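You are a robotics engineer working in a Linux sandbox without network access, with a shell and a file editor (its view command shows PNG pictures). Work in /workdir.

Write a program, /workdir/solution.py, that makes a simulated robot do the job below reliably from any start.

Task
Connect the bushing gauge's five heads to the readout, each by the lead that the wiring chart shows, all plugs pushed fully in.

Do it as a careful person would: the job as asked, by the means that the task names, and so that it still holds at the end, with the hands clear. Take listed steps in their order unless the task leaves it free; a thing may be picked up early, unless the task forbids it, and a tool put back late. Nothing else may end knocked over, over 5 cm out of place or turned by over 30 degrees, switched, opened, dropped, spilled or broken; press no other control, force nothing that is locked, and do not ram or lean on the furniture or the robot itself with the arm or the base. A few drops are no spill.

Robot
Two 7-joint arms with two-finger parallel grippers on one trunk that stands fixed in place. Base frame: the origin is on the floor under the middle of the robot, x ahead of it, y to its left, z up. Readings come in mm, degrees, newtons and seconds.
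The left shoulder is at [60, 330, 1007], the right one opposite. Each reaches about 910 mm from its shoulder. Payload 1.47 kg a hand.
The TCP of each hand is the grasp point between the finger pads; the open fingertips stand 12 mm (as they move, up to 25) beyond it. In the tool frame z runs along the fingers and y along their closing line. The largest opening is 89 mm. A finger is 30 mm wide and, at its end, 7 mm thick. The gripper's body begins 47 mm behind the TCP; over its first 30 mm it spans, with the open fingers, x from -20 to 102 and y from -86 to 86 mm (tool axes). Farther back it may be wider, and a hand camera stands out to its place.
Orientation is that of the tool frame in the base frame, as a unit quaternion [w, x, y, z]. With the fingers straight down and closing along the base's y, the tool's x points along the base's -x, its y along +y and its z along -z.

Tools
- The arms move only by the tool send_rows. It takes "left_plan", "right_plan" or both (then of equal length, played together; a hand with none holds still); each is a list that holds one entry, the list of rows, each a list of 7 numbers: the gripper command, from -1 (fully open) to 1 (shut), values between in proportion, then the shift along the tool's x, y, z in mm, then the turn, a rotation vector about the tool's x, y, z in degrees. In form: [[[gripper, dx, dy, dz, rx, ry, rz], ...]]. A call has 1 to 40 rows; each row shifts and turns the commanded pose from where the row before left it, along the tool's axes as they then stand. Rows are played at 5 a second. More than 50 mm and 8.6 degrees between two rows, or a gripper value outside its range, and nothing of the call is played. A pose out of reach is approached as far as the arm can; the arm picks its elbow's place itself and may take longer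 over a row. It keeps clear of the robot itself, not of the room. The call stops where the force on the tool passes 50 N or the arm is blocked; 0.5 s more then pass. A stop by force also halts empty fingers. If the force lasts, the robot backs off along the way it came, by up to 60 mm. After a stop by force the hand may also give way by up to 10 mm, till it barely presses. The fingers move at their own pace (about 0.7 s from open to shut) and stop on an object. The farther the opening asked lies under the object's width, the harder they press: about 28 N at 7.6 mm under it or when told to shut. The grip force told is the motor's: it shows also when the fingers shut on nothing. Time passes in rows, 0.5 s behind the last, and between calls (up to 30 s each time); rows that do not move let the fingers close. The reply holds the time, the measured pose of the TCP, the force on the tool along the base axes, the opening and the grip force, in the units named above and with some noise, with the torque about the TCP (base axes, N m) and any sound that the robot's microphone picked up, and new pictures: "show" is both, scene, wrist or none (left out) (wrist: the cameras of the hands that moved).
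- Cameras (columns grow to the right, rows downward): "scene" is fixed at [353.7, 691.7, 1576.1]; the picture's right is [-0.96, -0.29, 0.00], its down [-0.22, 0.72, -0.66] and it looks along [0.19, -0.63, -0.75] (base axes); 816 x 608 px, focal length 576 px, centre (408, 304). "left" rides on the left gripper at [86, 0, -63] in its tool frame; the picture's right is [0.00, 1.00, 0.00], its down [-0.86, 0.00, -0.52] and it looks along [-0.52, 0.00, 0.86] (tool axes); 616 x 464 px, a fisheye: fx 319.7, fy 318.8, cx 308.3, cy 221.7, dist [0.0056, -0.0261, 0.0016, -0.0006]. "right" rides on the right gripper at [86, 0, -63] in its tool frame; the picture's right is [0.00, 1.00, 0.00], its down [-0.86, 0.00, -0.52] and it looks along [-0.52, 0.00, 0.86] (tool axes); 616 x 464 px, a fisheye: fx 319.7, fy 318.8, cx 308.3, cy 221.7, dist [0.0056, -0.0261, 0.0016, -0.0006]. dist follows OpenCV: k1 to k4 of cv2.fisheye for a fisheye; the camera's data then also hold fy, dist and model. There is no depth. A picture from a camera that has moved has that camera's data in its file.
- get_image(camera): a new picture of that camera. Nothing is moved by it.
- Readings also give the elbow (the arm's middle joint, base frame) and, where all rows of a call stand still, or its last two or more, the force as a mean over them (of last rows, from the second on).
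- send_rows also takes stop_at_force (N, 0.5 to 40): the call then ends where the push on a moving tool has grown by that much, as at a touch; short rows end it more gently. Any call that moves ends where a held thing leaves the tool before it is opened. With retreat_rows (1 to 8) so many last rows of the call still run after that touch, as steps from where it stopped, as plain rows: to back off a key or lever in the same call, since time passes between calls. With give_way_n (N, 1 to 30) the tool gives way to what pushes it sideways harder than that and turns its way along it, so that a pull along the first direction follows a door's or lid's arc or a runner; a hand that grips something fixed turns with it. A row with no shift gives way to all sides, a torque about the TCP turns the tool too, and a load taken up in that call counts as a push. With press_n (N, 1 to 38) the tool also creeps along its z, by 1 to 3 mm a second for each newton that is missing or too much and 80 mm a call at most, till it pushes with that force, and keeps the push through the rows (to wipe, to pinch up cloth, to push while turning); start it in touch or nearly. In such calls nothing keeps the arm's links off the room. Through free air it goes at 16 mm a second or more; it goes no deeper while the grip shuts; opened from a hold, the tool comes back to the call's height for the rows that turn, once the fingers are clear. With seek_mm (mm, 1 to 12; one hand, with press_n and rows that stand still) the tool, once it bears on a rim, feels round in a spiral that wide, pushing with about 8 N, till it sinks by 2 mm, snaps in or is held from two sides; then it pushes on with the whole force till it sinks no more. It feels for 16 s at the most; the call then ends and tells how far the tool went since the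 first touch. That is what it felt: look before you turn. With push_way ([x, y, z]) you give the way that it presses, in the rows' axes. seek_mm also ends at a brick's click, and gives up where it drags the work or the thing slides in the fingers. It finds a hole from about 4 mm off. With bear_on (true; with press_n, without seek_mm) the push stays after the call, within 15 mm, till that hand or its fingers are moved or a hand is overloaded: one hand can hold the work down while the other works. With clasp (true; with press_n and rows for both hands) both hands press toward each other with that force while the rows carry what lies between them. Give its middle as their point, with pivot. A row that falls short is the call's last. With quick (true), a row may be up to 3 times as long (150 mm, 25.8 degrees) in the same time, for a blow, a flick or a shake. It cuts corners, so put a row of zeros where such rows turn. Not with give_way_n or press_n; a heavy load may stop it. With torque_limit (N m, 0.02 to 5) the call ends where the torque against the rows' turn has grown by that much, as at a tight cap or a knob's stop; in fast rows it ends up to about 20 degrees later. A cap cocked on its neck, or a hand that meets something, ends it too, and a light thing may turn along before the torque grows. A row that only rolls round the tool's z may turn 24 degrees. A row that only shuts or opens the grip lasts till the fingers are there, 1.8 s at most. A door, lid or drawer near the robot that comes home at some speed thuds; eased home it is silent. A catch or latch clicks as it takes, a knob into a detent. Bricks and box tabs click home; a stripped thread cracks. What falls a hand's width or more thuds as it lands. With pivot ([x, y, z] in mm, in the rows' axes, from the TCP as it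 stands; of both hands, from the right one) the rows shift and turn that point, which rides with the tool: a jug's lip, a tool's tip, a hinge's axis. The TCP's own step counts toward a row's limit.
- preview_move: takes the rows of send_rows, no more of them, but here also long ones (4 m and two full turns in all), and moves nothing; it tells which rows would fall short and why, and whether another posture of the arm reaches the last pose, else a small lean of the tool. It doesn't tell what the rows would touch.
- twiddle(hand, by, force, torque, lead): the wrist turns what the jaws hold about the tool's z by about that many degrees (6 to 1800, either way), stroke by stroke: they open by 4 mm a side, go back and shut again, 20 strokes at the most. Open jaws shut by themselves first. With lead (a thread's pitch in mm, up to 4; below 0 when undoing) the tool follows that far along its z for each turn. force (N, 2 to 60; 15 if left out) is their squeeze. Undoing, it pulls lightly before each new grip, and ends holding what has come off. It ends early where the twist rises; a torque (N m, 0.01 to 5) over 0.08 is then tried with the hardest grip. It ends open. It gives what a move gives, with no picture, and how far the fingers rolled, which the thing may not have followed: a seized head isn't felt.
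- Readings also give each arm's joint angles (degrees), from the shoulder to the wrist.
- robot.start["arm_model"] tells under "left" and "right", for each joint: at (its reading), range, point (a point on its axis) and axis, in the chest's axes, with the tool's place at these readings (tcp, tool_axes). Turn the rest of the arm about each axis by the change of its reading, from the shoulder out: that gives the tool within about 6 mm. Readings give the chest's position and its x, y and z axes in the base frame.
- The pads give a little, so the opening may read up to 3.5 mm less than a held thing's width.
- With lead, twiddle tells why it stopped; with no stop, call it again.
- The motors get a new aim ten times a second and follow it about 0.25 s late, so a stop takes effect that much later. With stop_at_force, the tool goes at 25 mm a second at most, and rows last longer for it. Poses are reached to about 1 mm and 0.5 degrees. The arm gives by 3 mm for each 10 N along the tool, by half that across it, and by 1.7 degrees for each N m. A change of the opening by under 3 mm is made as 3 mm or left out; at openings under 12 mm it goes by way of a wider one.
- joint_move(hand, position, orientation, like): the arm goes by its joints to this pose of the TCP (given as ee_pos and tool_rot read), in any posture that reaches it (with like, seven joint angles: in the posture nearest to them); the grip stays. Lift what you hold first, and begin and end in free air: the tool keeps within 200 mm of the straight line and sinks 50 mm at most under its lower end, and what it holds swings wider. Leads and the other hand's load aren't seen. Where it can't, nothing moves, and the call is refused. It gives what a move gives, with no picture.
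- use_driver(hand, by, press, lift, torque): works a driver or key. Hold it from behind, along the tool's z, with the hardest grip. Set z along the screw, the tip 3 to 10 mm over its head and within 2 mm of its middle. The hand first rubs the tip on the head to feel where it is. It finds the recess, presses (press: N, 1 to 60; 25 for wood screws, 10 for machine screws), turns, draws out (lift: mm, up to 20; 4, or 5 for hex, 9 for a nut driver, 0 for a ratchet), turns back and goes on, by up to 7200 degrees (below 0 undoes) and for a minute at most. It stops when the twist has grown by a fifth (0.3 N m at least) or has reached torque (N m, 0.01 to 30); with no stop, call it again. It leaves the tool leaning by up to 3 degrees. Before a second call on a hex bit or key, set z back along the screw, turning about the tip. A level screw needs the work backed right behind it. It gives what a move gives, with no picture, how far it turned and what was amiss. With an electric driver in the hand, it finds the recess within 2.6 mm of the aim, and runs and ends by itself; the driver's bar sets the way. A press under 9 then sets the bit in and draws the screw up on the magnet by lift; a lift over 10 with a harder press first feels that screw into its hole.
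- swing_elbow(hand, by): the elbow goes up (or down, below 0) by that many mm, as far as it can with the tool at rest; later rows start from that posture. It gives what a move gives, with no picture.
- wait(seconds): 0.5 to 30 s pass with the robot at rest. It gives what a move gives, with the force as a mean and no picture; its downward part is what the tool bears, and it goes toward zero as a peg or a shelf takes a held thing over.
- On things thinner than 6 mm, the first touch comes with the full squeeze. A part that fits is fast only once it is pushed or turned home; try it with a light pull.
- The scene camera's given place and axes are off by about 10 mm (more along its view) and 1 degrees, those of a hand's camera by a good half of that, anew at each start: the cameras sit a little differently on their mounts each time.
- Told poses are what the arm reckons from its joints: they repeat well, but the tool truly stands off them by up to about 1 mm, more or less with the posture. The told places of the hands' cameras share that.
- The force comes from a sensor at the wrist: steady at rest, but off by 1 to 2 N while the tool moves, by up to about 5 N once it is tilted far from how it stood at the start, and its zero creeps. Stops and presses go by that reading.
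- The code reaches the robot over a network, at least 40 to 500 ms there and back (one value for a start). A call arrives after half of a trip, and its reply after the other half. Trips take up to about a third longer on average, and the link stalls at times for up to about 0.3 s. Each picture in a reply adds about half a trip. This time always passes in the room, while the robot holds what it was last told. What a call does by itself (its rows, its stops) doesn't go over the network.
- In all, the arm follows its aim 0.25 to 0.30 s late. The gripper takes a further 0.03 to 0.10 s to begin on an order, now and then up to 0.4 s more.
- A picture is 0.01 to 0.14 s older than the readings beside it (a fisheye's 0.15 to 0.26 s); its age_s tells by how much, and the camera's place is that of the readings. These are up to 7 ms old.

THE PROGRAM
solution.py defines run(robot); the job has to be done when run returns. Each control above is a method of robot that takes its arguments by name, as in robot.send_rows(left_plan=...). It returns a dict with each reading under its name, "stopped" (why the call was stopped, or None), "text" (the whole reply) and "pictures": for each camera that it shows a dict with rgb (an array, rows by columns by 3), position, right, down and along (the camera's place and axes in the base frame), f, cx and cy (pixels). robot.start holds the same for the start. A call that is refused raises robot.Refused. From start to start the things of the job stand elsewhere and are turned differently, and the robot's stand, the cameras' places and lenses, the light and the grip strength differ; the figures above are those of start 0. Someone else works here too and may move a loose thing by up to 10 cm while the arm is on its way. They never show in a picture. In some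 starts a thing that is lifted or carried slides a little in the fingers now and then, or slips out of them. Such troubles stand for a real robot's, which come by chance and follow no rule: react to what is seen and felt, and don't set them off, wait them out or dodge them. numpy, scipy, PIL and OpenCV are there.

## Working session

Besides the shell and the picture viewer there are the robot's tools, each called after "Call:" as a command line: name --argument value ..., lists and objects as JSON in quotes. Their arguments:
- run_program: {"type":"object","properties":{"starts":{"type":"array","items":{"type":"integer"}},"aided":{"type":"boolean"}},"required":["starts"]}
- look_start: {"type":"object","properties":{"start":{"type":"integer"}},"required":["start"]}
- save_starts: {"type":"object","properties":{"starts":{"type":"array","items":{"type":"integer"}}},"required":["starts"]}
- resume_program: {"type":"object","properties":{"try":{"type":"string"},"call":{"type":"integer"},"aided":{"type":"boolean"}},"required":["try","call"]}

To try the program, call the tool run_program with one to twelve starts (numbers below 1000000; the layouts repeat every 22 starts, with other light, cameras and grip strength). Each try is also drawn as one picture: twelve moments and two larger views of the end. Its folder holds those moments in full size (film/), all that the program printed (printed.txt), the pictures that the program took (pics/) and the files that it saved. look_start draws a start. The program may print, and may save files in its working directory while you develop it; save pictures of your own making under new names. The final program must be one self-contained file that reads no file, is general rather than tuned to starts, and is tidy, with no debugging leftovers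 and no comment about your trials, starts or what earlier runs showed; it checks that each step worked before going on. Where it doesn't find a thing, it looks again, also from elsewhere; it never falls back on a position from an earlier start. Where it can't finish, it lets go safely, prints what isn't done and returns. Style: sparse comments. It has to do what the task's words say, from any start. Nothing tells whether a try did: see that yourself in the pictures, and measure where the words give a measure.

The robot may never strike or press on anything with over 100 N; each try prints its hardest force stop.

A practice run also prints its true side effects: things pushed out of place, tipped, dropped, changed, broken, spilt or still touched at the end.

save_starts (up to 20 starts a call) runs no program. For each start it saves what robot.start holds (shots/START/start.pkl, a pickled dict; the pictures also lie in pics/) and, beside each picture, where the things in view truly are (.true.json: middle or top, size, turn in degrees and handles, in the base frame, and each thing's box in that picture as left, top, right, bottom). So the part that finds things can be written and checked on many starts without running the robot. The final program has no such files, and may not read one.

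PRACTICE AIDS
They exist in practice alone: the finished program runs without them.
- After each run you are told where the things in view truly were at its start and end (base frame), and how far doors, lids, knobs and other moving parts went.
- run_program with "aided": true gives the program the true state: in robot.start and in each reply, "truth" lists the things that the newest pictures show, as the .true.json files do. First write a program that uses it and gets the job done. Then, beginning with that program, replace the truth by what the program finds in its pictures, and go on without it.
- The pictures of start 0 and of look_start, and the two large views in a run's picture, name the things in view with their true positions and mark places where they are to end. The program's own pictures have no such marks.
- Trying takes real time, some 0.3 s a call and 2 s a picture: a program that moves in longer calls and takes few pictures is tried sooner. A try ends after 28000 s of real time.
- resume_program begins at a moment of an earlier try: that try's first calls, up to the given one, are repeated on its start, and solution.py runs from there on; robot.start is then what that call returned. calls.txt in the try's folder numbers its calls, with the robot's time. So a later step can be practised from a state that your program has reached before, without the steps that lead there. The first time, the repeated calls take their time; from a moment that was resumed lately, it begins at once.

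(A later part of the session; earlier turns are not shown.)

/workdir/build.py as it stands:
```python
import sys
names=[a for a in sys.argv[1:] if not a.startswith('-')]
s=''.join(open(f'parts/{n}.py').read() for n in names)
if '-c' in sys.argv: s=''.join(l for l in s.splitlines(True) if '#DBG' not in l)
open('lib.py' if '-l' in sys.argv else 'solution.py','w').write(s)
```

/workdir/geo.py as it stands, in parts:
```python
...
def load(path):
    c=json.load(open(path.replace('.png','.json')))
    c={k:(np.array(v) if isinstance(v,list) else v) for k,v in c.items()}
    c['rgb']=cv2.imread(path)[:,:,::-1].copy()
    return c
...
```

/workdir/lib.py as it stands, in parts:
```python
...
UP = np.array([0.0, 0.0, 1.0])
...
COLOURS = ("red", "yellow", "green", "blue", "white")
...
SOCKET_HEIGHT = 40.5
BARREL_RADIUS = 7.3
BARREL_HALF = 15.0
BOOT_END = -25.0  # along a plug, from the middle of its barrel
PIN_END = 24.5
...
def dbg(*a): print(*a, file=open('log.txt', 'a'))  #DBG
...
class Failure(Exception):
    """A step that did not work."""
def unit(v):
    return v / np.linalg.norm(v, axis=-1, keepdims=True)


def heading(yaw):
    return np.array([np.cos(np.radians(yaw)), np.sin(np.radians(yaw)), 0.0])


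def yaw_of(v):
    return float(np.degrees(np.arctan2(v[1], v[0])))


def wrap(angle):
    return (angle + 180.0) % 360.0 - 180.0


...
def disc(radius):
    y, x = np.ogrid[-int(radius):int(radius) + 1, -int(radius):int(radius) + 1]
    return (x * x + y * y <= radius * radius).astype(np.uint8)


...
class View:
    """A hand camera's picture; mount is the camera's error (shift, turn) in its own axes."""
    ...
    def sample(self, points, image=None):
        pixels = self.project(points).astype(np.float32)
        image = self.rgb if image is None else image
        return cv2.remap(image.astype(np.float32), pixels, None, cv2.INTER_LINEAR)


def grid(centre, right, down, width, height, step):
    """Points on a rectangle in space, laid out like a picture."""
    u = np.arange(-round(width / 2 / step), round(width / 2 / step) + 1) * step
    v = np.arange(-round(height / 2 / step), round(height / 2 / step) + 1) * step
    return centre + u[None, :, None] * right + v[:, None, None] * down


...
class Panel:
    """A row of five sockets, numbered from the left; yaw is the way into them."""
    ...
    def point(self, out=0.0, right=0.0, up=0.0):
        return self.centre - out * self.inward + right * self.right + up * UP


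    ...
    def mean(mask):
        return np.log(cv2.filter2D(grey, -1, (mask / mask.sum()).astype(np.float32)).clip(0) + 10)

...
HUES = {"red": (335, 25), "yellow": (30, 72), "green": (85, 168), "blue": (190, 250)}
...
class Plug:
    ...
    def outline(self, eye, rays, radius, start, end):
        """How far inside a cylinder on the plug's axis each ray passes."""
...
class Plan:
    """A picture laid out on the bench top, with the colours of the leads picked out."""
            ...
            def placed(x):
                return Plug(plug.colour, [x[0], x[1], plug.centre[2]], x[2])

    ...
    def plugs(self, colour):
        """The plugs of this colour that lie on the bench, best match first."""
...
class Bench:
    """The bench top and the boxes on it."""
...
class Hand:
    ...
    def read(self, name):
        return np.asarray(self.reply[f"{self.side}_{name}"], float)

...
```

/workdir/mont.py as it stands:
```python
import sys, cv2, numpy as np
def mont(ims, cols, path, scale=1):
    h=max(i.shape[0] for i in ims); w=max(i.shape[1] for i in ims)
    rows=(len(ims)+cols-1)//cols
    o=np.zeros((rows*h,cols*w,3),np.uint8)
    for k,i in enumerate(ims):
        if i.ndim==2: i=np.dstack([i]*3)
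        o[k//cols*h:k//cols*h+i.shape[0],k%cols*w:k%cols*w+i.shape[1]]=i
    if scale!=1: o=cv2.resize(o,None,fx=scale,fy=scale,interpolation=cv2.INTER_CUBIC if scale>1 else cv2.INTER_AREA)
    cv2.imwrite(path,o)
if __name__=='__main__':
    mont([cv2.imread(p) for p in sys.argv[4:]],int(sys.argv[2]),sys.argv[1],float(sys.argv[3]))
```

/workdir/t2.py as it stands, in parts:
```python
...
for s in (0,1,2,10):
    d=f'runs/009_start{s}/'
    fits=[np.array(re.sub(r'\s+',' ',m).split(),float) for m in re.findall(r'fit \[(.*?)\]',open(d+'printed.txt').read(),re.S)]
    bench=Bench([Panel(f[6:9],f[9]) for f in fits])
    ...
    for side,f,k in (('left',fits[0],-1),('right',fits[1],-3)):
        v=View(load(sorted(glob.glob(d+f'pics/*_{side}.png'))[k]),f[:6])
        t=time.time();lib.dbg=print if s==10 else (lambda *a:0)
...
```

View /workdir/v/a.png

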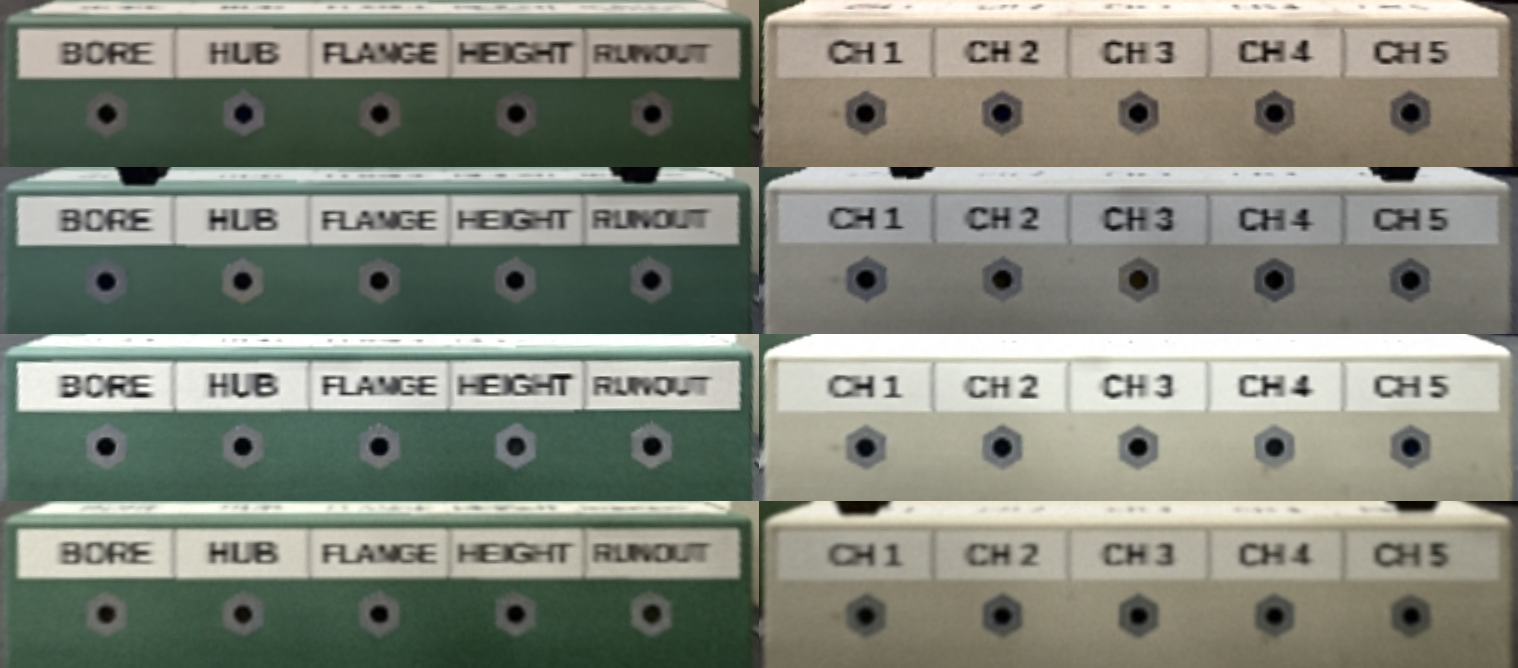

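```bash
cd /workdir && cat > parts/p3.py <<'E'


# ---------------------------------------------------------------- wiring chart

def lettering(grey):
    """Darkness of the ink on a light ground."""
    return (1 - grey / np.percentile(grey, 85).clip(1)).astype(np.float32)


def read_labels(view, panel):
    """Pictures of the words above the five sockets, cut to their extent."""
    words = []
    for socket in panel.sockets:
        ink = lettering(view.sample(grid(socket + 20 * UP, panel.right, -UP, 41, 12.5, 0.25)).mean(2))
        rows, columns = np.nonzero(ink > 0.45 * ink.max())
        words.append(ink[max(rows.min() - 3, 0):rows.max() + 4, max(columns.min() - 3, 0):columns.max() + 4])
    return words


def chart_bars(rgb):
    """Left and right ends of the four vividly coloured leads drawn on the chart, top one first."""
    grey = rgb.min(2)
    paper = np.median(rgb[grey >= np.percentile(grey, 92)], axis=0)
    hue, saturation, value = cv2.split(cv2.cvtColor((rgb / paper).astype(np.float32), cv2.COLOR_RGB2HSV))
    candidates = []
    for colour, (low, high) in HUES.items():
        mask = ((hue - low) % 360 <= (high - low) % 360) & (saturation * value > 0.17) & (saturation > 0.25)
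        labels, count = ndimage.label(cv2.morphologyEx(mask.astype(np.uint8), cv2.MORPH_OPEN, disc(1)))
        bars = []
        for k in np.argsort(-np.bincount(labels.ravel())[1:])[:6]:
            pixels = np.argwhere(labels == k + 1)[:, ::-1]
            if len(pixels) < 200:
                break
            middle, way = pixels.mean(0), np.linalg.eigh(np.cov(pixels.T))[1][:, 1]
            way = way * np.sign(way[0])
            ends = np.percentile((pixels - middle) @ way, [0.3, 99.7])
            if way[0] > 0.85 and (ends[1] - ends[0]) ** 2 > 6 * len(pixels):
                bars.append((colour, middle + ends[:, None] * way))
        candidates.append(bars)

    def scatter(bars):
        ends = np.array([bar for _, bar in bars])
        return ends[..., 0].std(0).sum() / np.ptp(ends[..., 0], axis=1).mean()

    best = min(itertools.product(*candidates), key=scatter, default=None)
    if best is None or scatter(best) > 0.3:
        raise Failure("the wiring chart was not seen")
    return sorted(best, key=lambda bar: bar[1][:, 1].mean())


def likeness(word, field):
    """The best correlation of a label's word, at any size, with a field of the chart."""
    def at(width, height):
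        sized = cv2.resize(word, (width, height), interpolation=cv2.INTER_AREA)
        return cv2.matchTemplate(field, sized, cv2.TM_CCOEFF_NORMED).max(), width, height

    _, width, height = max(at(w, h) for w in range(48, 110, 3) for h in (18, 21, 24, 27))
    return max(at(width + w, height + h) for w in range(-2, 3) for h in range(-2, 3))[0]


def assign(words, fields):
    """Which label each field names, how well they match, and the lead over the next best choice."""
    scores = np.array([[likeness(word, field) for word in words] for field in fields])
    orders = np.array(list(itertools.permutations(range(5))))
    totals = scores[range(5), orders].sum(1)
    second, first = np.argsort(totals)[-2:]
    return orders[first], totals[first] / 5, totals[first] - totals[second]


def read_chart(view, gauge_words, readout_words):
    """For each lead's colour, the numbers of its gauge socket and its readout socket."""
    right, down, along = view.axes.T
    rgb = view.sample(grid(view.position + 500 * along, -right, -down, 900, 800, 1.0))
    bars = chart_bars(rgb)
    ends = np.concatenate([bar for _, bar in bars])
    readings = []
    for white in range(5):
        colours = [colour for colour, _ in bars]
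        colours.insert(white, "white")
        places = np.array([[x, 20.0 + 40 * row] for row in range(5) if row != white for x in (115, 335)])
        flatten = cv2.findHomography(ends, places)[0]
        if flatten is None or np.abs(cv2.perspectiveTransform(ends[None], flatten) - places).max() > 5:
            continue
        sheet = cv2.warpPerspective(rgb.mean(2), flatten, (450, 200))
        heads, channels = (assign(words, [lettering(sheet[40 * row:40 * row + 40, x:x + 118]) for row in range(5)])
                           for words, x in ((gauge_words, 0), (readout_words, 332)))
        dbg('   chart', colours, heads, channels)  #DBG
        if min(heads[1], channels[1]) > 0.65 and min(heads[2], channels[2]) > 0.04:
            readings.append((heads[1] + channels[1], dict(zip(colours, zip(heads[0], channels[0])))))
    if not readings:
        raise Failure("the wiring chart could not be read")
    return max(readings, key=lambda reading: reading[0])[1]
E
cat > t3.py <<'E'
from geo import load
import lib,glob,json,time,re
from lib import *
from mont import mont
lib.dbg=print
ims=[]
ow=cv2.warpPerspective
def w(*a):
    r=ow(*a);ims.append(r.astype('uint8'));return r
cv2.warpPerspective=w
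for s in (0,1,2,10):
    d=f'runs/009_start{s}/'
    fits=[np.array(re.sub(r'\s+',' ',m).split(),float) for m in re.findall(r'fit \[(.*?)\]',open(d+'printed.txt').read(),re.S)]
    W=[]
    for side,f in (('left',fits[0]),('right',fits[1])):
        v=View(load(sorted(glob.glob(d+f'pics/*_{side}.png'))[2]),f[:6])
        W.append(read_labels(v,Panel(f[6:9],f[9])))
    for k in (-1,-2):
        t=time.time()
        try: print(s,k,read_chart(View(load(sorted(glob.glob(d+f'pics/*_right.png'))[k]),f[:6]),*W),time.time()-t)
        except Failure as e: print(s,k,e)
mont(ims,3,'v/a.png')
E
python build.py -l p1 p2 p3 p4 && python t3.py
```

```text
   chart ['yellow', 'red', 'blue', 'white', 'green'] (array([0, 1, 2, 3, 4]), np.float32(0.76926076), np.float32(0.27734518)) (array([1, 3, 0, 4, 2]), np.float32(0.8606659), np.float32(0.11577797))
0 -1 {'yellow': (np.int64(0), np.int64(1)), 'red': (np.int64(1), np.int64(3)), 'blue': (np.int64(2), np.int64(0)), 'white': (np.int64(3), np.int64(4)), 'green': (np.int64(4), np.int64(2))} 2.406947374343872
   chart ['yellow', 'red', 'blue', 'white', 'green'] (array([0, 1, 2, 3, 4]), np.float32(0.81382436), np.float32(0.35558486)) (array([1, 3, 0, 4, 2]), np.float32(0.8800584), np.float32(0.103657246))
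0 -2 {'yellow': (np.int64(0), np.int64(1)), 'red': (np.int64(1), np.int64(3)), 'blue': (np.int64(2), np.int64(0)), 'white': (np.int64(3), np.int64(4)), 'green': (np.int64(4), np.int64(2))} 2.338505983352661
   chart ['yellow', 'red', 'blue', 'white', 'green'] (array([0, 1, 2, 3, 4]), np.float32(0.8080759), np.float32(0.37083292)) (array([1, 3, 0, 4, 2]), np.float32(0.8920373), np.float32(0.11799097))
1 -1 {'yellow': (np.int64(0), np.int64(1)), 'red': (np.int64(1), np.int64(3)), 'blue': (np.int64(2), np.int64(0)), 'white': (np.int64(3), np.int64(4)), 'green': (np.int64(4), np.int64(2))} 2.394503355026245
   chart ['yellow', 'red', 'blue', 'white', 'green'] (array([0, 1, 2, 3, 4]), np.float32(0.7747279), np.float32(0.28967452)) (array([1, 3, 0, 4, 2]), np.float32(0.875325), np.float32(0.10566282))
1 -2 {'yellow': (np.int64(0), np.int64(1)), 'red': (np.int64(1), np.int64(3)), 'blue': (np.int64(2), np.int64(0)), 'white': (np.int64(3), np.int64(4)), 'green': (np.int64(4), np.int64(2))} 2.34456467628479
   chart ['yellow', 'red', 'blue', 'white', 'green'] (array([0, 1, 2, 3, 4]), np.float32(0.78694), np.float32(0.38733578)) (array([1, 3, 0, 4, 2]), np.float32(0.88366497), np.float32(0.084765434))
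2 -1 {'yellow': (np.int64(0), np.int64(1)), 'red': (np.int64(1), np.int64(3)), 'blue': (np.int64(2), np.int64(0)), 'white': (np.int64(3), np.int64(4)), 'green': (np.int64(4), np.int64(2))} 2.3301804065704346
   chart ['yellow', 'red', 'blue', 'white', 'green'] (array([0, 1, 2, 3, 4]), np.float32(0.7606181), np.float32(0.36954117)) (array([1, 3, 0, 4, 2]), np.float32(0.8697624), np.float32(0.0986619))
2 -2 {'yellow': (np.int64(0), np.int64(1)), 'red': (np.int64(1), np.int64(3)), 'blue': (np.int64(2), np.int64(0)), 'white': (np.int64(3), np.int64(4)), 'green': (np.int64(4), np.int64(2))} 2.3874101638793945
   chart ['yellow', 'red', 'blue', 'white', 'green'] (array([0, 1, 2, 3, 4]), np.float32(0.84708035), np.float32(0.34666443)) (array([1, 3, 0, 4, 2]), np.float32(0.90466547), np.float32(0.11453104))
10 -1 {'yellow': (np.int64(0), np.int64(1)), 'red': (np.int64(1), np.int64(3)), 'blue': (np.int64(2), np.int64(0)), 'white': (np.int64(3), np.int64(4)), 'green': (np.int64(4), np.int64(2))} 2.3328986167907715
   chart ['yellow', 'red', 'blue', 'white', 'green'] (array([0, 1, 2, 3, 4]), np.float32(0.8323331), np.float32(0.37826157)) (array([1, 3, 0, 4, 2]), np.float32(0.9194666), np.float32(0.0893116))
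10 -2 {'yellow': (np.int64(0), np.int64(1)), 'red': (np.int64(1), np.int64(3)), 'blue': (np.int64(2), np.int64(0)), 'white': (np.int64(3), np.int64(4)), 'green': (np.int64(4), np.int64(2))} 2.349048137664795
```

View /workdir/v/a.png

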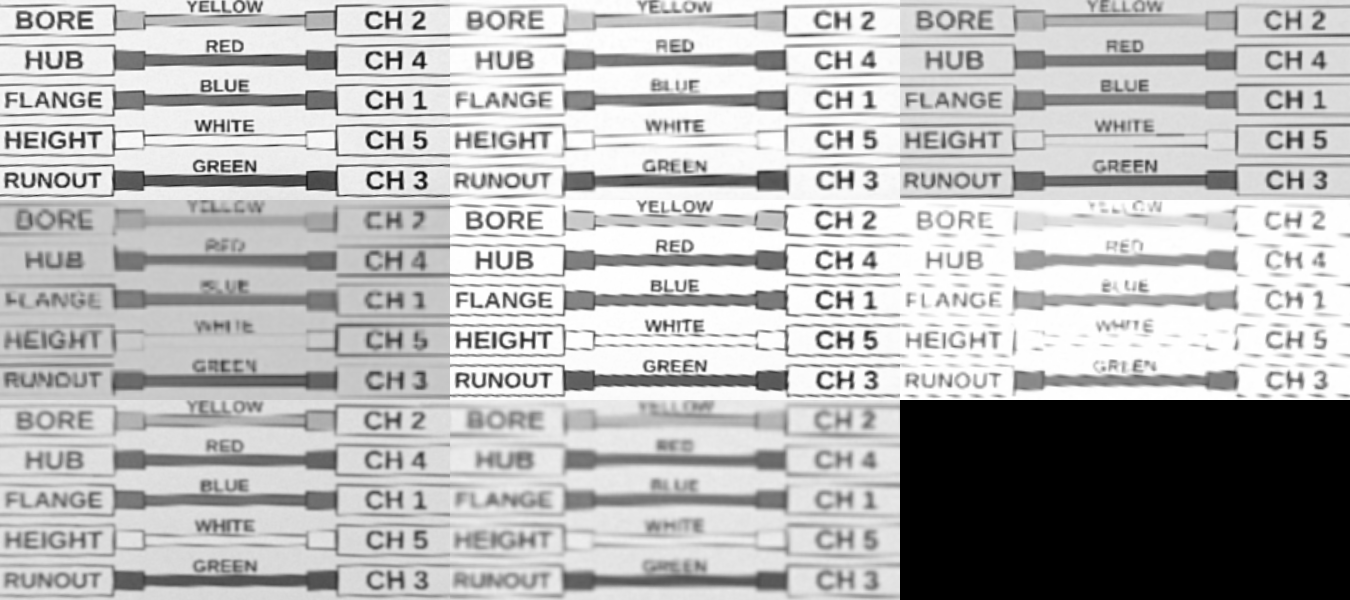

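```bash
cd /workdir && cat > t4.py <<'E'
import json,numpy as np
for s in range(22):
    T={}
    for c in ('scene','left','right'):
        for t in json.load(open(f'shots/{s}/pics/000_{c}.true.json'))['things']:
            T[(t['name'],tuple(np.round(t['centre'])))]=t
    b=[k[1] for k in T if 'bushing' in k[0]]
    P=sorted([(k[0][0],int(k[1][0]),int(k[1][1])) for k in T if 'plug' in k[0]],key=lambda p:-p[2])
    print(s,(int(b[0][0]-88),int(b[0][1])) if b else None,' '.join(f'{a}({x},{y})' for a,x,y in P))
E
python t4.py
cat > t5.py <<'E'
from geo import load
import lib,glob,json,time,re
from lib import *
lib.dbg=lambda *a:0
for s in (0,1,2,10):
    d=f'runs/009_start{s}/'
    fits=[np.array(re.sub(r'\s+',' ',m).split(),float) for m in re.findall(r'fit \[(.*?)\]',open(d+'printed.txt').read(),re.S)]
    bench=Bench([Panel(f[6:9],f[9]) for f in fits])
    for side,f,k in (('left',fits[0],-1),('right',fits[1],-3)):
        v=View(load(sorted(glob.glob(d+f'pics/*_{side}.png'))[k]),f[:6])
        P=Plan(v,bench,v.position+[80,0,0],0,640,380,1.0)
        g=np.median(P.rgb[P.seen&(P.rgb.max(2)>30)],axis=0)
        o=[]
        for c in COLOURS:
            for p in P.plugs(c)[:1]:
                m=p.outline(v.position,P.rays,5,-11,11)>0
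                o.append(f'{c[0]}{np.median(P.rgb[m],axis=0).round().astype(int)}')
        print(s,side[0],g.round(),*o)
E
python t5.py
```

```text
0 None r(586,458) w(647,386) g(576,336) b(625,268) y(667,236) r(488,-123) w(658,-204) g(554,-253) b(590,-320) y(670,-353)
1 (640, 260) r(468,452) b(559,438) g(472,354) y(606,314) w(523,309) r(434,-136) b(566,-149) g(482,-231) w(435,-262) y(521,-268)
2 (640, 110) w(573,316) y(615,230) g(492,227) b(588,223) r(432,175) w(543,-269) g(426,-358) y(618,-360) b(568,-365) r(531,-404)
3 None g(545,299) r(466,266) b(640,252) w(542,162) y(583,142) g(530,-290) r(475,-324) b(615,-335) w(490,-425) y(685,-438)
4 (590, 260) b(544,434) w(477,423) r(388,400) g(441,323) y(563,292) b(524,-155) w(470,-166) r(378,-190) g(431,-266) y(534,-297)
5 None b(608,363) w(562,321) g(509,286) r(538,209) y(584,206) b(651,-225) w(579,-268) g(490,-303) r(561,-380) y(641,-381)
6 (690, 260) w(653,521) r(530,482) y(579,340) g(476,308) b(609,265) w(656,-69) r(577,-105) y(606,-241) g(651,-242) b(688,-312)
7 (640, 260) y(659,452) r(478,446) w(527,366) b(507,341) g(488,324) y(629,-116) r(446,-142) b(614,-221) w(548,-224) g(469,-264)
8 None r(558,423) g(508,361) w(579,357) b(638,333) y(598,330) r(469,-154) g(506,-228) w(567,-232) b(642,-256) y(598,-260)
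9 (590, 260) r(432,463) b(563,459) w(491,393) y(510,302) g(561,275) r(398,-126) b(513,-129) w(475,-195) y(381,-273) g(517,-313)
10 (640, 110) w(563,286) g(474,252) r(426,242) b(603,152) y(484,96) w(512,-297) g(608,-317) r(442,-348) b(553,-435) y(461,-493)
11 (640, 310) r(436,509) b(604,456) g(538,454) y(551,359) w(507,357) r(420,-80) g(477,-133) b(593,-134) y(501,-229) w(457,-230)
12 None r(529,317) w(590,270) b(640,232) g(530,168) y(594,134) r(478,-270) w(578,-320) b(650,-358) g(526,-422) y(688,-447)
13 None r(516,415) w(601,413) b(681,380) g(573,301) y(609,259) w(573,-172) r(473,-173) b(614,-206) g(547,-277) y(596,-330)
14 (640, 160) w(612,397) r(425,308) b(563,262) g(483,224) y(556,182) w(606,-192) r(445,-281) b(583,-327) g(460,-365) y(511,-405)
15 None r(558,372) b(662,338) g(526,295) y(649,219) w(625,198) r(545,-213) b(659,-252) g(575,-289) y(577,-366) w(644,-385)
16 None y(700,419) b(649,363) r(484,269) g(519,252) w(563,239) y(611,-161) b(665,-224) r(602,-294) g(539,-331) w(501,-337)
17 None b(685,423) w(495,369) g(557,315) y(602,250) r(492,247) b(680,-165) w(567,-188) g(516,-267) r(551,-316) y(666,-337)
18 None w(675,341) g(537,251) y(598,229) r(483,208) b(653,136) w(544,-221) g(563,-337) y(582,-357) r(487,-381) b(563,-445)
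19 (590, 210) w(438,398) b(508,362) g(405,296) r(373,293) y(507,279) w(465,-192) b(559,-225) g(410,-293) r(373,-297) y(495,-311)
20 None w(492,370) r(447,352) g(594,337) y(534,234) b(625,168) w(520,-219) g(558,-226) r(438,-237) y(617,-348) b(521,-408)
21 None w(554,446) b(640,378) g(506,375) r(474,364) y(576,306) w(609,-138) g(556,-210) b(618,-211) r(474,-226) y(524,-279)
0 l [96. 91. 91.] r[230  61  52] y[255 217 102] g[ 69 149  69] b[ 60 113 203] w[255 250 243]
0 r [80. 76. 74.] r[231  57  48] y[253 206  60] g[ 50 130  49] b[ 34  91 174] w[253 243 236]
1 l [102. 104. 109.] r[213  62  60] y[246 221 136] g[ 77 167  89] b[ 66 122 219] w[237 239 237]
1 r [84. 87. 94.] r[210  58  57] y[218 192  92] g[ 56 137  68] b[ 57 107 199] w[218 221 225]
2 l [111. 114. 118.] r[251  76  72] y[255 228 125] g[ 84 179  98] b[ 83 139 238] w[253 252 250]
2 r [113. 117. 117.] r[242  48  38] y[255 254 121] g[ 54 151  68] b[ 56 126 231] w[255 255 255]
10 l [97. 96. 92.] r[216  49  34] y[255 221 107] g[ 62 144  62] b[ 65 122 207] w[254 254 242]
10 r [69. 68. 65.] r[167  28  13] y[214 180  52] g[ 56 127  55] b[ 28  79 147] w[215 213 202]
```

```bash
cd /workdir && cat > parts/p2.py <<'E'


# ---------------------------------------------------------------- leads

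HUES = {"red": (335, 25), "yellow": (30, 72), "green": (85, 168), "blue": (190, 250)}
CHROMA = {"red": 1.9, "yellow": 1.6, "green": 0.95, "blue": 1.45}  # in units of the bench's brightness


def ramp(x, low, high):
    return np.clip((x - low) / (high - low), 0, 1)


def colour_shares(balanced):
    """For each lead colour, how much each pixel shows it; the bench is (1, 1, 1)."""
    hue, saturation, value = cv2.split(cv2.cvtColor(balanced.astype(np.float32), cv2.COLOR_RGB2HSV))
    vivid = ramp(saturation, 0.16, 0.3)
    shares = {name: ramp(saturation * value / CHROMA[name], 0.15, 0.5) * vivid * ((hue - low) % 360 <= (high - low) % 360)
              for name, (low, high) in HUES.items()}
    shares["white"] = ramp(balanced.min(-1), 1.3, 1.9) * (1 - vivid)
    return shares


class Plug:
    """A plug: the middle of its barrel and the way that its pin points."""

    def __init__(self, colour, centre, yaw, pitch=0.0):
        self.colour, self.centre, self.yaw, self.pitch = colour, np.asarray(centre, float), yaw, pitch
        self.axis = heading(yaw) * np.cos(np.radians(pitch)) + UP * np.sin(np.radians(pitch))
        self.misfit = 0.0

    def local(self, points):
        """Level coordinates along and across the plug."""
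        return (points - self.centre) @ heading(self.yaw), (points - self.centre) @ heading(self.yaw + 90)

    def distance(self, points):
        """Distance from the plug's surface, taken as a cylinder from boot to pin."""
        offset = points - self.centre
        station = np.clip(offset @ self.axis, BOOT_END, PIN_END - BARREL_RADIUS)
        return np.linalg.norm(offset - station[..., None] * self.axis, axis=-1) - BARREL_RADIUS

    def outline(self, eye, rays, radius, start, end):
        """How far inside a cylinder on the plug's axis each ray passes."""
        offset = eye - self.centre
        along, offset_along = rays @ self.axis, offset @ self.axis
        across, offset_across = rays - along[..., None] * self.axis, offset - offset_along * self.axis
        slant = np.sqrt(1 - along ** 2)
        nearest = -(across @ offset_across) / slant ** 2
        miss = np.linalg.norm(offset_across + nearest[..., None] * across, axis=-1)
        station = offset_along + nearest * along
        chord = np.sqrt(np.maximum(radius ** 2 - miss ** 2, 0)) * np.abs(along)
        return np.minimum(radius - miss, chord + slant * np.minimum(station - start, end - station))

    def painted(self, eye, rays, blur):
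        """How much of the lead's colour each ray would meet."""
        barrel, boot, cord = (ramp(self.outline(eye, rays, *part), -blur, blur) for part in (
            (BARREL_RADIUS, -BARREL_HALF, BARREL_HALF), (4.0, BOOT_END, -BARREL_HALF), (2.3, -60, BOOT_END)))
        if (eye - self.centre) @ self.axis < -BARREL_HALF:
            return np.maximum(cord, barrel * (1 - boot))
        return np.maximum(barrel, cord * (1 - boot))


class Bench:
    """The bench top, the boxes on it and the plugs that are seated in them."""

    BOX_HALF_WIDTH, BOX_DEPTH, BOX_HEIGHT = 125.0, 165.0, 72.0
    FRONT = 245.0  # from the boxes to the bench's edge

    def __init__(self, panels):
        self.panels = panels
        self.height = np.mean([panel.centre[2] for panel in panels]) - SOCKET_HEIGHT
        self.seated = {}

    def ahead_of_boxes(self, points):
        return (self.panels[0].centre - points) @ self.panels[0].inward

    def box_distance(self, points):
        """Distance from the nearest box."""
        above = (points[..., 2] - self.height - self.BOX_HEIGHT).clip(0)
        distances = []
        for panel in self.panels:
            offset = points - panel.point(-self.BOX_DEPTH / 2)
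            distances.append(np.hypot((np.abs(offset @ panel.inward) - self.BOX_DEPTH / 2).clip(0),
                                      (np.abs(offset @ panel.right) - self.BOX_HALF_WIDTH).clip(0)))
        return np.hypot(np.min(distances, axis=0), above)

    def clearance(self, points):
        return min([self.box_distance(points).min()] + [plug.distance(points).min() for plug in self.seated.values()])

    def in_sight(self, eye, points):
        """Where points over the bench are hidden neither by a box nor by a seated plug."""
        climb = (eye - points) / (eye[2] - points[..., 2:])
        free = self.ahead_of_boxes(points) < self.FRONT
        for rise in (-7, 15, 40, 64, 110):
            ground = (points + climb * rise) * [1, 1, 0]
            free &= self.box_distance(ground) > 2
        for plug in self.seated.values():
            free &= plug.outline(eye, unit(points - eye), BARREL_RADIUS + 2, BOOT_END, BARREL_HALF + 2) < 0
        return free


class Plan:
    """A picture laid out on a level, by default that of lying plugs, with the leads' colours picked out."""

    def __init__(self, view, bench, centre, yaw, width, depth, step, level=None):
        self.view, self.step = view, step
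        centre = np.array([centre[0], centre[1], bench.height + BARREL_RADIUS if level is None else level])
        self.points = grid(centre, heading(yaw - 90), -heading(yaw), width, depth, step)
        self.rays = unit(self.points - view.position)
        self.rgb = view.sample(self.points)
        self.seen = (self.rgb.max(2) > 0) & bench.in_sight(view.position, self.points)
        lit = self.rgb[self.seen & (self.rgb.max(2) > 30)]
        if len(lit) < 100:
            raise Failure("the bench is not in view")
        balanced = self.rgb / (np.median(lit, axis=0) + 1)
        grey = np.where(self.seen & (balanced.max(2) > 0.45), balanced.min(2), 1).astype(np.float32)
        coarse = ndimage.percentile_filter(grey[::int(4 / step), ::int(4 / step)], 45, 13)
        balanced /= cv2.resize(cv2.blur(coarse, (5, 5)), grey.shape[::-1]).clip(0.6, 1.6)[..., None]
        self.shares = {name: share * self.seen for name, share in colour_shares(balanced).items()}
        self.dark = ramp(balanced.max(2), 0.75, 0.4) * self.seen

    def at(self, layer, points):
        """A layer's values at points on the plan's level; 0 off the plan."""
        origin = self.points[0, 0]
        axes = np.array([self.points[1, 0] - origin, self.points[0, 1] - origin]) / self.step ** 2
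        return ndimage.map_coordinates(layer.astype(np.float32), np.moveaxis((points - origin) @ axes.T, -1, 0), order=1)

    def others(self, colour):
        return np.max([share for name, share in self.shares.items() if name != colour], axis=0)

    def tail(self, plug):
        """How clearly a black boot and a cord follow on the barrel's rear end."""
        boot = self.at(self.dark, plug.centre - np.arange(18, 26)[:, None] * plug.axis).mean()
        ways = np.array([heading(plug.yaw + bend) for bend in range(-30, 31, 6)])
        cords = plug.centre + BOOT_END * plug.axis - np.arange(5, 30)[:, None, None] * ways
        return boot + self.at(self.shares[plug.colour], cords).mean(0).max()

    def fit(self, placed, start, blurs=(2.0, 0.8)):
        """The plug placed(x) that matches the picture best, or None."""
        x, plug = np.array(start, float), placed(start)
        own, covered = self.shares[plug.colour], self.others(plug.colour)
        for blur in blurs:
            along, across = plug.local(self.points)
            near = (np.abs(along + 4) < 33) & (np.abs(across) < 14) & self.seen
            if near.sum() * self.step ** 2 < 800:
                return None
            rays, shown, weight = self.rays[near], own[near], 1 - 0.8 * covered[near]
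            fit = least_squares(lambda x: weight * (placed(x).painted(self.view.position, rays, blur) - shown),
                                x, max_nfev=15, xtol=1e-5)
            x, plug = fit.x, placed(fit.x)
        painted = plug.painted(self.view.position, rays, blur)
        plug.misfit = float((fit.fun ** 2).sum() / (weight ** 2 * painted).sum().clip(1))
        return plug if (painted * shown).sum() * self.step ** 2 > 200 and plug.misfit < 0.4 else None

    def refit(self, plug, **options):
        """A lying plug moved and turned to where the picture shows it, or None."""
        return self.fit(lambda x: Plug(plug.colour, [x[0], x[1], plug.centre[2]], 3 * x[2]),
                        [*plug.centre[:2], plug.yaw / 3], **options)

    def plugs(self, colour):
        """The plugs of this colour that lie on the bench, best match first."""
        own = self.shares[colour].astype(np.float32)
        filled = cv2.morphologyEx(own, cv2.MORPH_CLOSE, disc(4 / self.step))
        thick = cv2.morphologyEx((filled > 0.5).astype(np.uint8), cv2.MORPH_OPEN, disc(4.5 / self.step))
        labels, count = ndimage.label(thick)
        found = []
        for k in range(1, count + 1):
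            blob = self.points[labels == k]
            if not 120 < len(blob) * self.step ** 2 < 1500:
                continue
            yaw = yaw_of(np.linalg.eigh(np.cov(blob[:, :2].T))[1][:, 1])
            fits = [plug for plug in (self.refit(Plug(colour, blob.mean(0), yaw + turn)) for turn in (0, 180)) if plug]
            found += sorted(fits, key=lambda plug: plug.misfit - 0.2 * self.tail(plug))[:1]
            dbg('     ', colour, [(p.centre[:2].round(1).tolist(), round(wrap(p.yaw), 1), round(p.misfit, 2), round(float(self.tail(p)), 2)) for p in fits])  #DBG
        return sorted(found, key=lambda plug: plug.misfit)
E
python build.py -l p1 p2 p3 p4 && python t2.py
```

```text
0 left red [586. 458. 747.] [ 0.4 -0.   1. ] 80 0.04
0 left yellow [667. 236. 747.] [-0.2 -0.3  1. ] 90 0.09
0 left green [576. 336. 747.] [ 0.2 -0.2  1. ] 88 0.03
0 left blue [625. 268. 747.] [ 0.3 -0.4  1. ] 86 0.04
0 left white [647. 385. 747.] [-0.2 -0.6  1. ] 92 0.11
1.0602185726165771
0 right red [ 488. -125.  747.] [-0.5 -2.2  1. ] -100 0.02
0 right yellow [ 669. -356.  747.] [-1.4 -3.1  1. ] -90 0.12
0 right green [ 553. -255.  747.] [-0.5 -1.8  1. ] -92 0.03
0 right blue [ 589. -322.  747.] [-1.1 -2.4  1. ] -94 0.04
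0 right white [ 658. -206.  747.] [-0.4 -2.2  1. ] -87 0.06
0.8060867786407471
1 left red [466. 451. 748.] [-2.3 -1.1  1.6] 83 0.03
1 left yellow [605. 314. 748.] [-1.4  0.3  1.6] 82 0.05
1 left green [470. 353. 748.] [-1.8 -1.3  1.6] 87 0.02
1 left blue [557. 437. 748.] [-2.1 -1.   1.6] 89 0.03
1 left white [522. 309. 748.] [-1.4 -0.1  1.6] 100 0.1
0.508319616317749
1 right red [ 433. -138.  748.] [-0.7 -2.1  1.6] -93 0.02
1 right yellow [ 520. -271.  748.] [-1.  -3.1  1.6] -98 0.05
1 right green [ 480. -234.  748.] [-1.6 -2.5  1.6] -95 0.03
1 right blue [ 565. -151.  748.] [-0.7 -2.4  1.6] -93 0.04
1 right white [ 433. -264.  748.] [-1.7 -1.9  1.6] -100 0.06
0.501300573348999
2 left red [433. 174. 748.] [ 0.8 -0.9  2.1] 98 0.03
2 left yellow [615. 230. 748.] [-0.2 -0.4  2.1] 91 0.04
2 left green [492. 227. 748.] [0.3 0.1 2.1] 85 0.03
2 left blue [588. 223. 748.] [-0.1  0.1  2.1] 79 0.02
2 left white [573. 316. 748.] [-0.1  0.5  2.1] 83 0.13
0.5406944751739502
2 right red [ 533. -403.  748.] [1.9 0.6 2.1] -79 0.03
2 right yellow [ 619. -360.  748.] [1.3 0.  2.1] -89 0.06
2 right green [ 428. -358.  748.] [2.2 0.2 2.1] -95 0.03
2 right blue [ 570. -365.  748.] [1.5 0.1 2.1] -90 0.03
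2 right white [ 544. -270.  748.] [ 1.5 -0.5  2.1] -82 0.09
0.5248696804046631
      red [([427.1, 241.8], np.float64(91.5), 0.03, 1.6), ([427.1, 242.3], np.float64(-88.9), 0.13, 0.0)]
10 left red [427. 242. 747.] [ 1.1 -0.2  1.1] 91 0.03
      yellow [([485.2, 95.8], np.float64(87.9), 0.05, 1.56), ([485.6, 96.3], np.float64(-97.7), 0.16, 0.0)]
10 left yellow [485.  96. 747.] [ 1.2 -0.2  1.1] 88 0.05
      green [([474.8, 252.1], np.float64(101.1), 0.03, 1.7), ([474.7, 252.5], np.float64(-78.7), 0.13, 0.0)]
10 left green [475. 252. 747.] [0.8 0.1 1.1] 101 0.03
      blue [([603.8, 152.4], np.float64(84.8), 0.07, 1.42), ([603.8, 152.5], np.float64(-94.4), 0.18, 0.0)]
10 left blue [604. 152. 747.] [0.8 0.4 1.1] 85 0.07
      white [([563.8, 286.6], np.float64(86.1), 0.09, 1.36), ([564.0, 288.9], np.float64(-94.7), 0.17, 0.0)]
10 left white [564. 287. 747.] [0.8 0.6 1.1] 86 0.09
0.5417850017547607
      red [([442.3, -347.9], np.float64(91.7), 0.2, 0.0), ([442.4, -347.4], np.float64(-88.7), 0.14, 1.21)]
10 right red [ 442. -347.  747.] [0.4 0.6 1.1] -89 0.14
      yellow [([460.6, -494.0], np.float64(87.6), 0.23, 0.0), ([460.7, -493.3], np.float64(-91.9), 0.24, 1.21)]
10 right yellow [ 461. -493.  747.] [-0.3 -0.3  1.1] -92 0.24
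      green [([607.8, -317.5], np.float64(109.1), 0.15, 0.0), ([607.6, -317.2], np.float64(-71.6), 0.08, 1.27)]
10 right green [ 608. -317.  747.] [-0.4 -0.2  1.1] -72 0.08
      blue [([552.8, -435.6], np.float64(92.6), 0.14, 0.0), ([552.7, -434.8], np.float64(-87.4), 0.07, 1.39)]
10 right blue [ 553. -435.  747.] [-0.3  0.2  1.1] -87 0.07
      white [([511.5, -297.1], np.float64(85.8), 0.17, 0.0), ([511.5, -297.0], np.float64(-94.3), 0.04, 1.26)]
10 right white [ 511. -297.  747.] [-0.5 -0.   1.1] -94 0.04
0.5385646820068359
```

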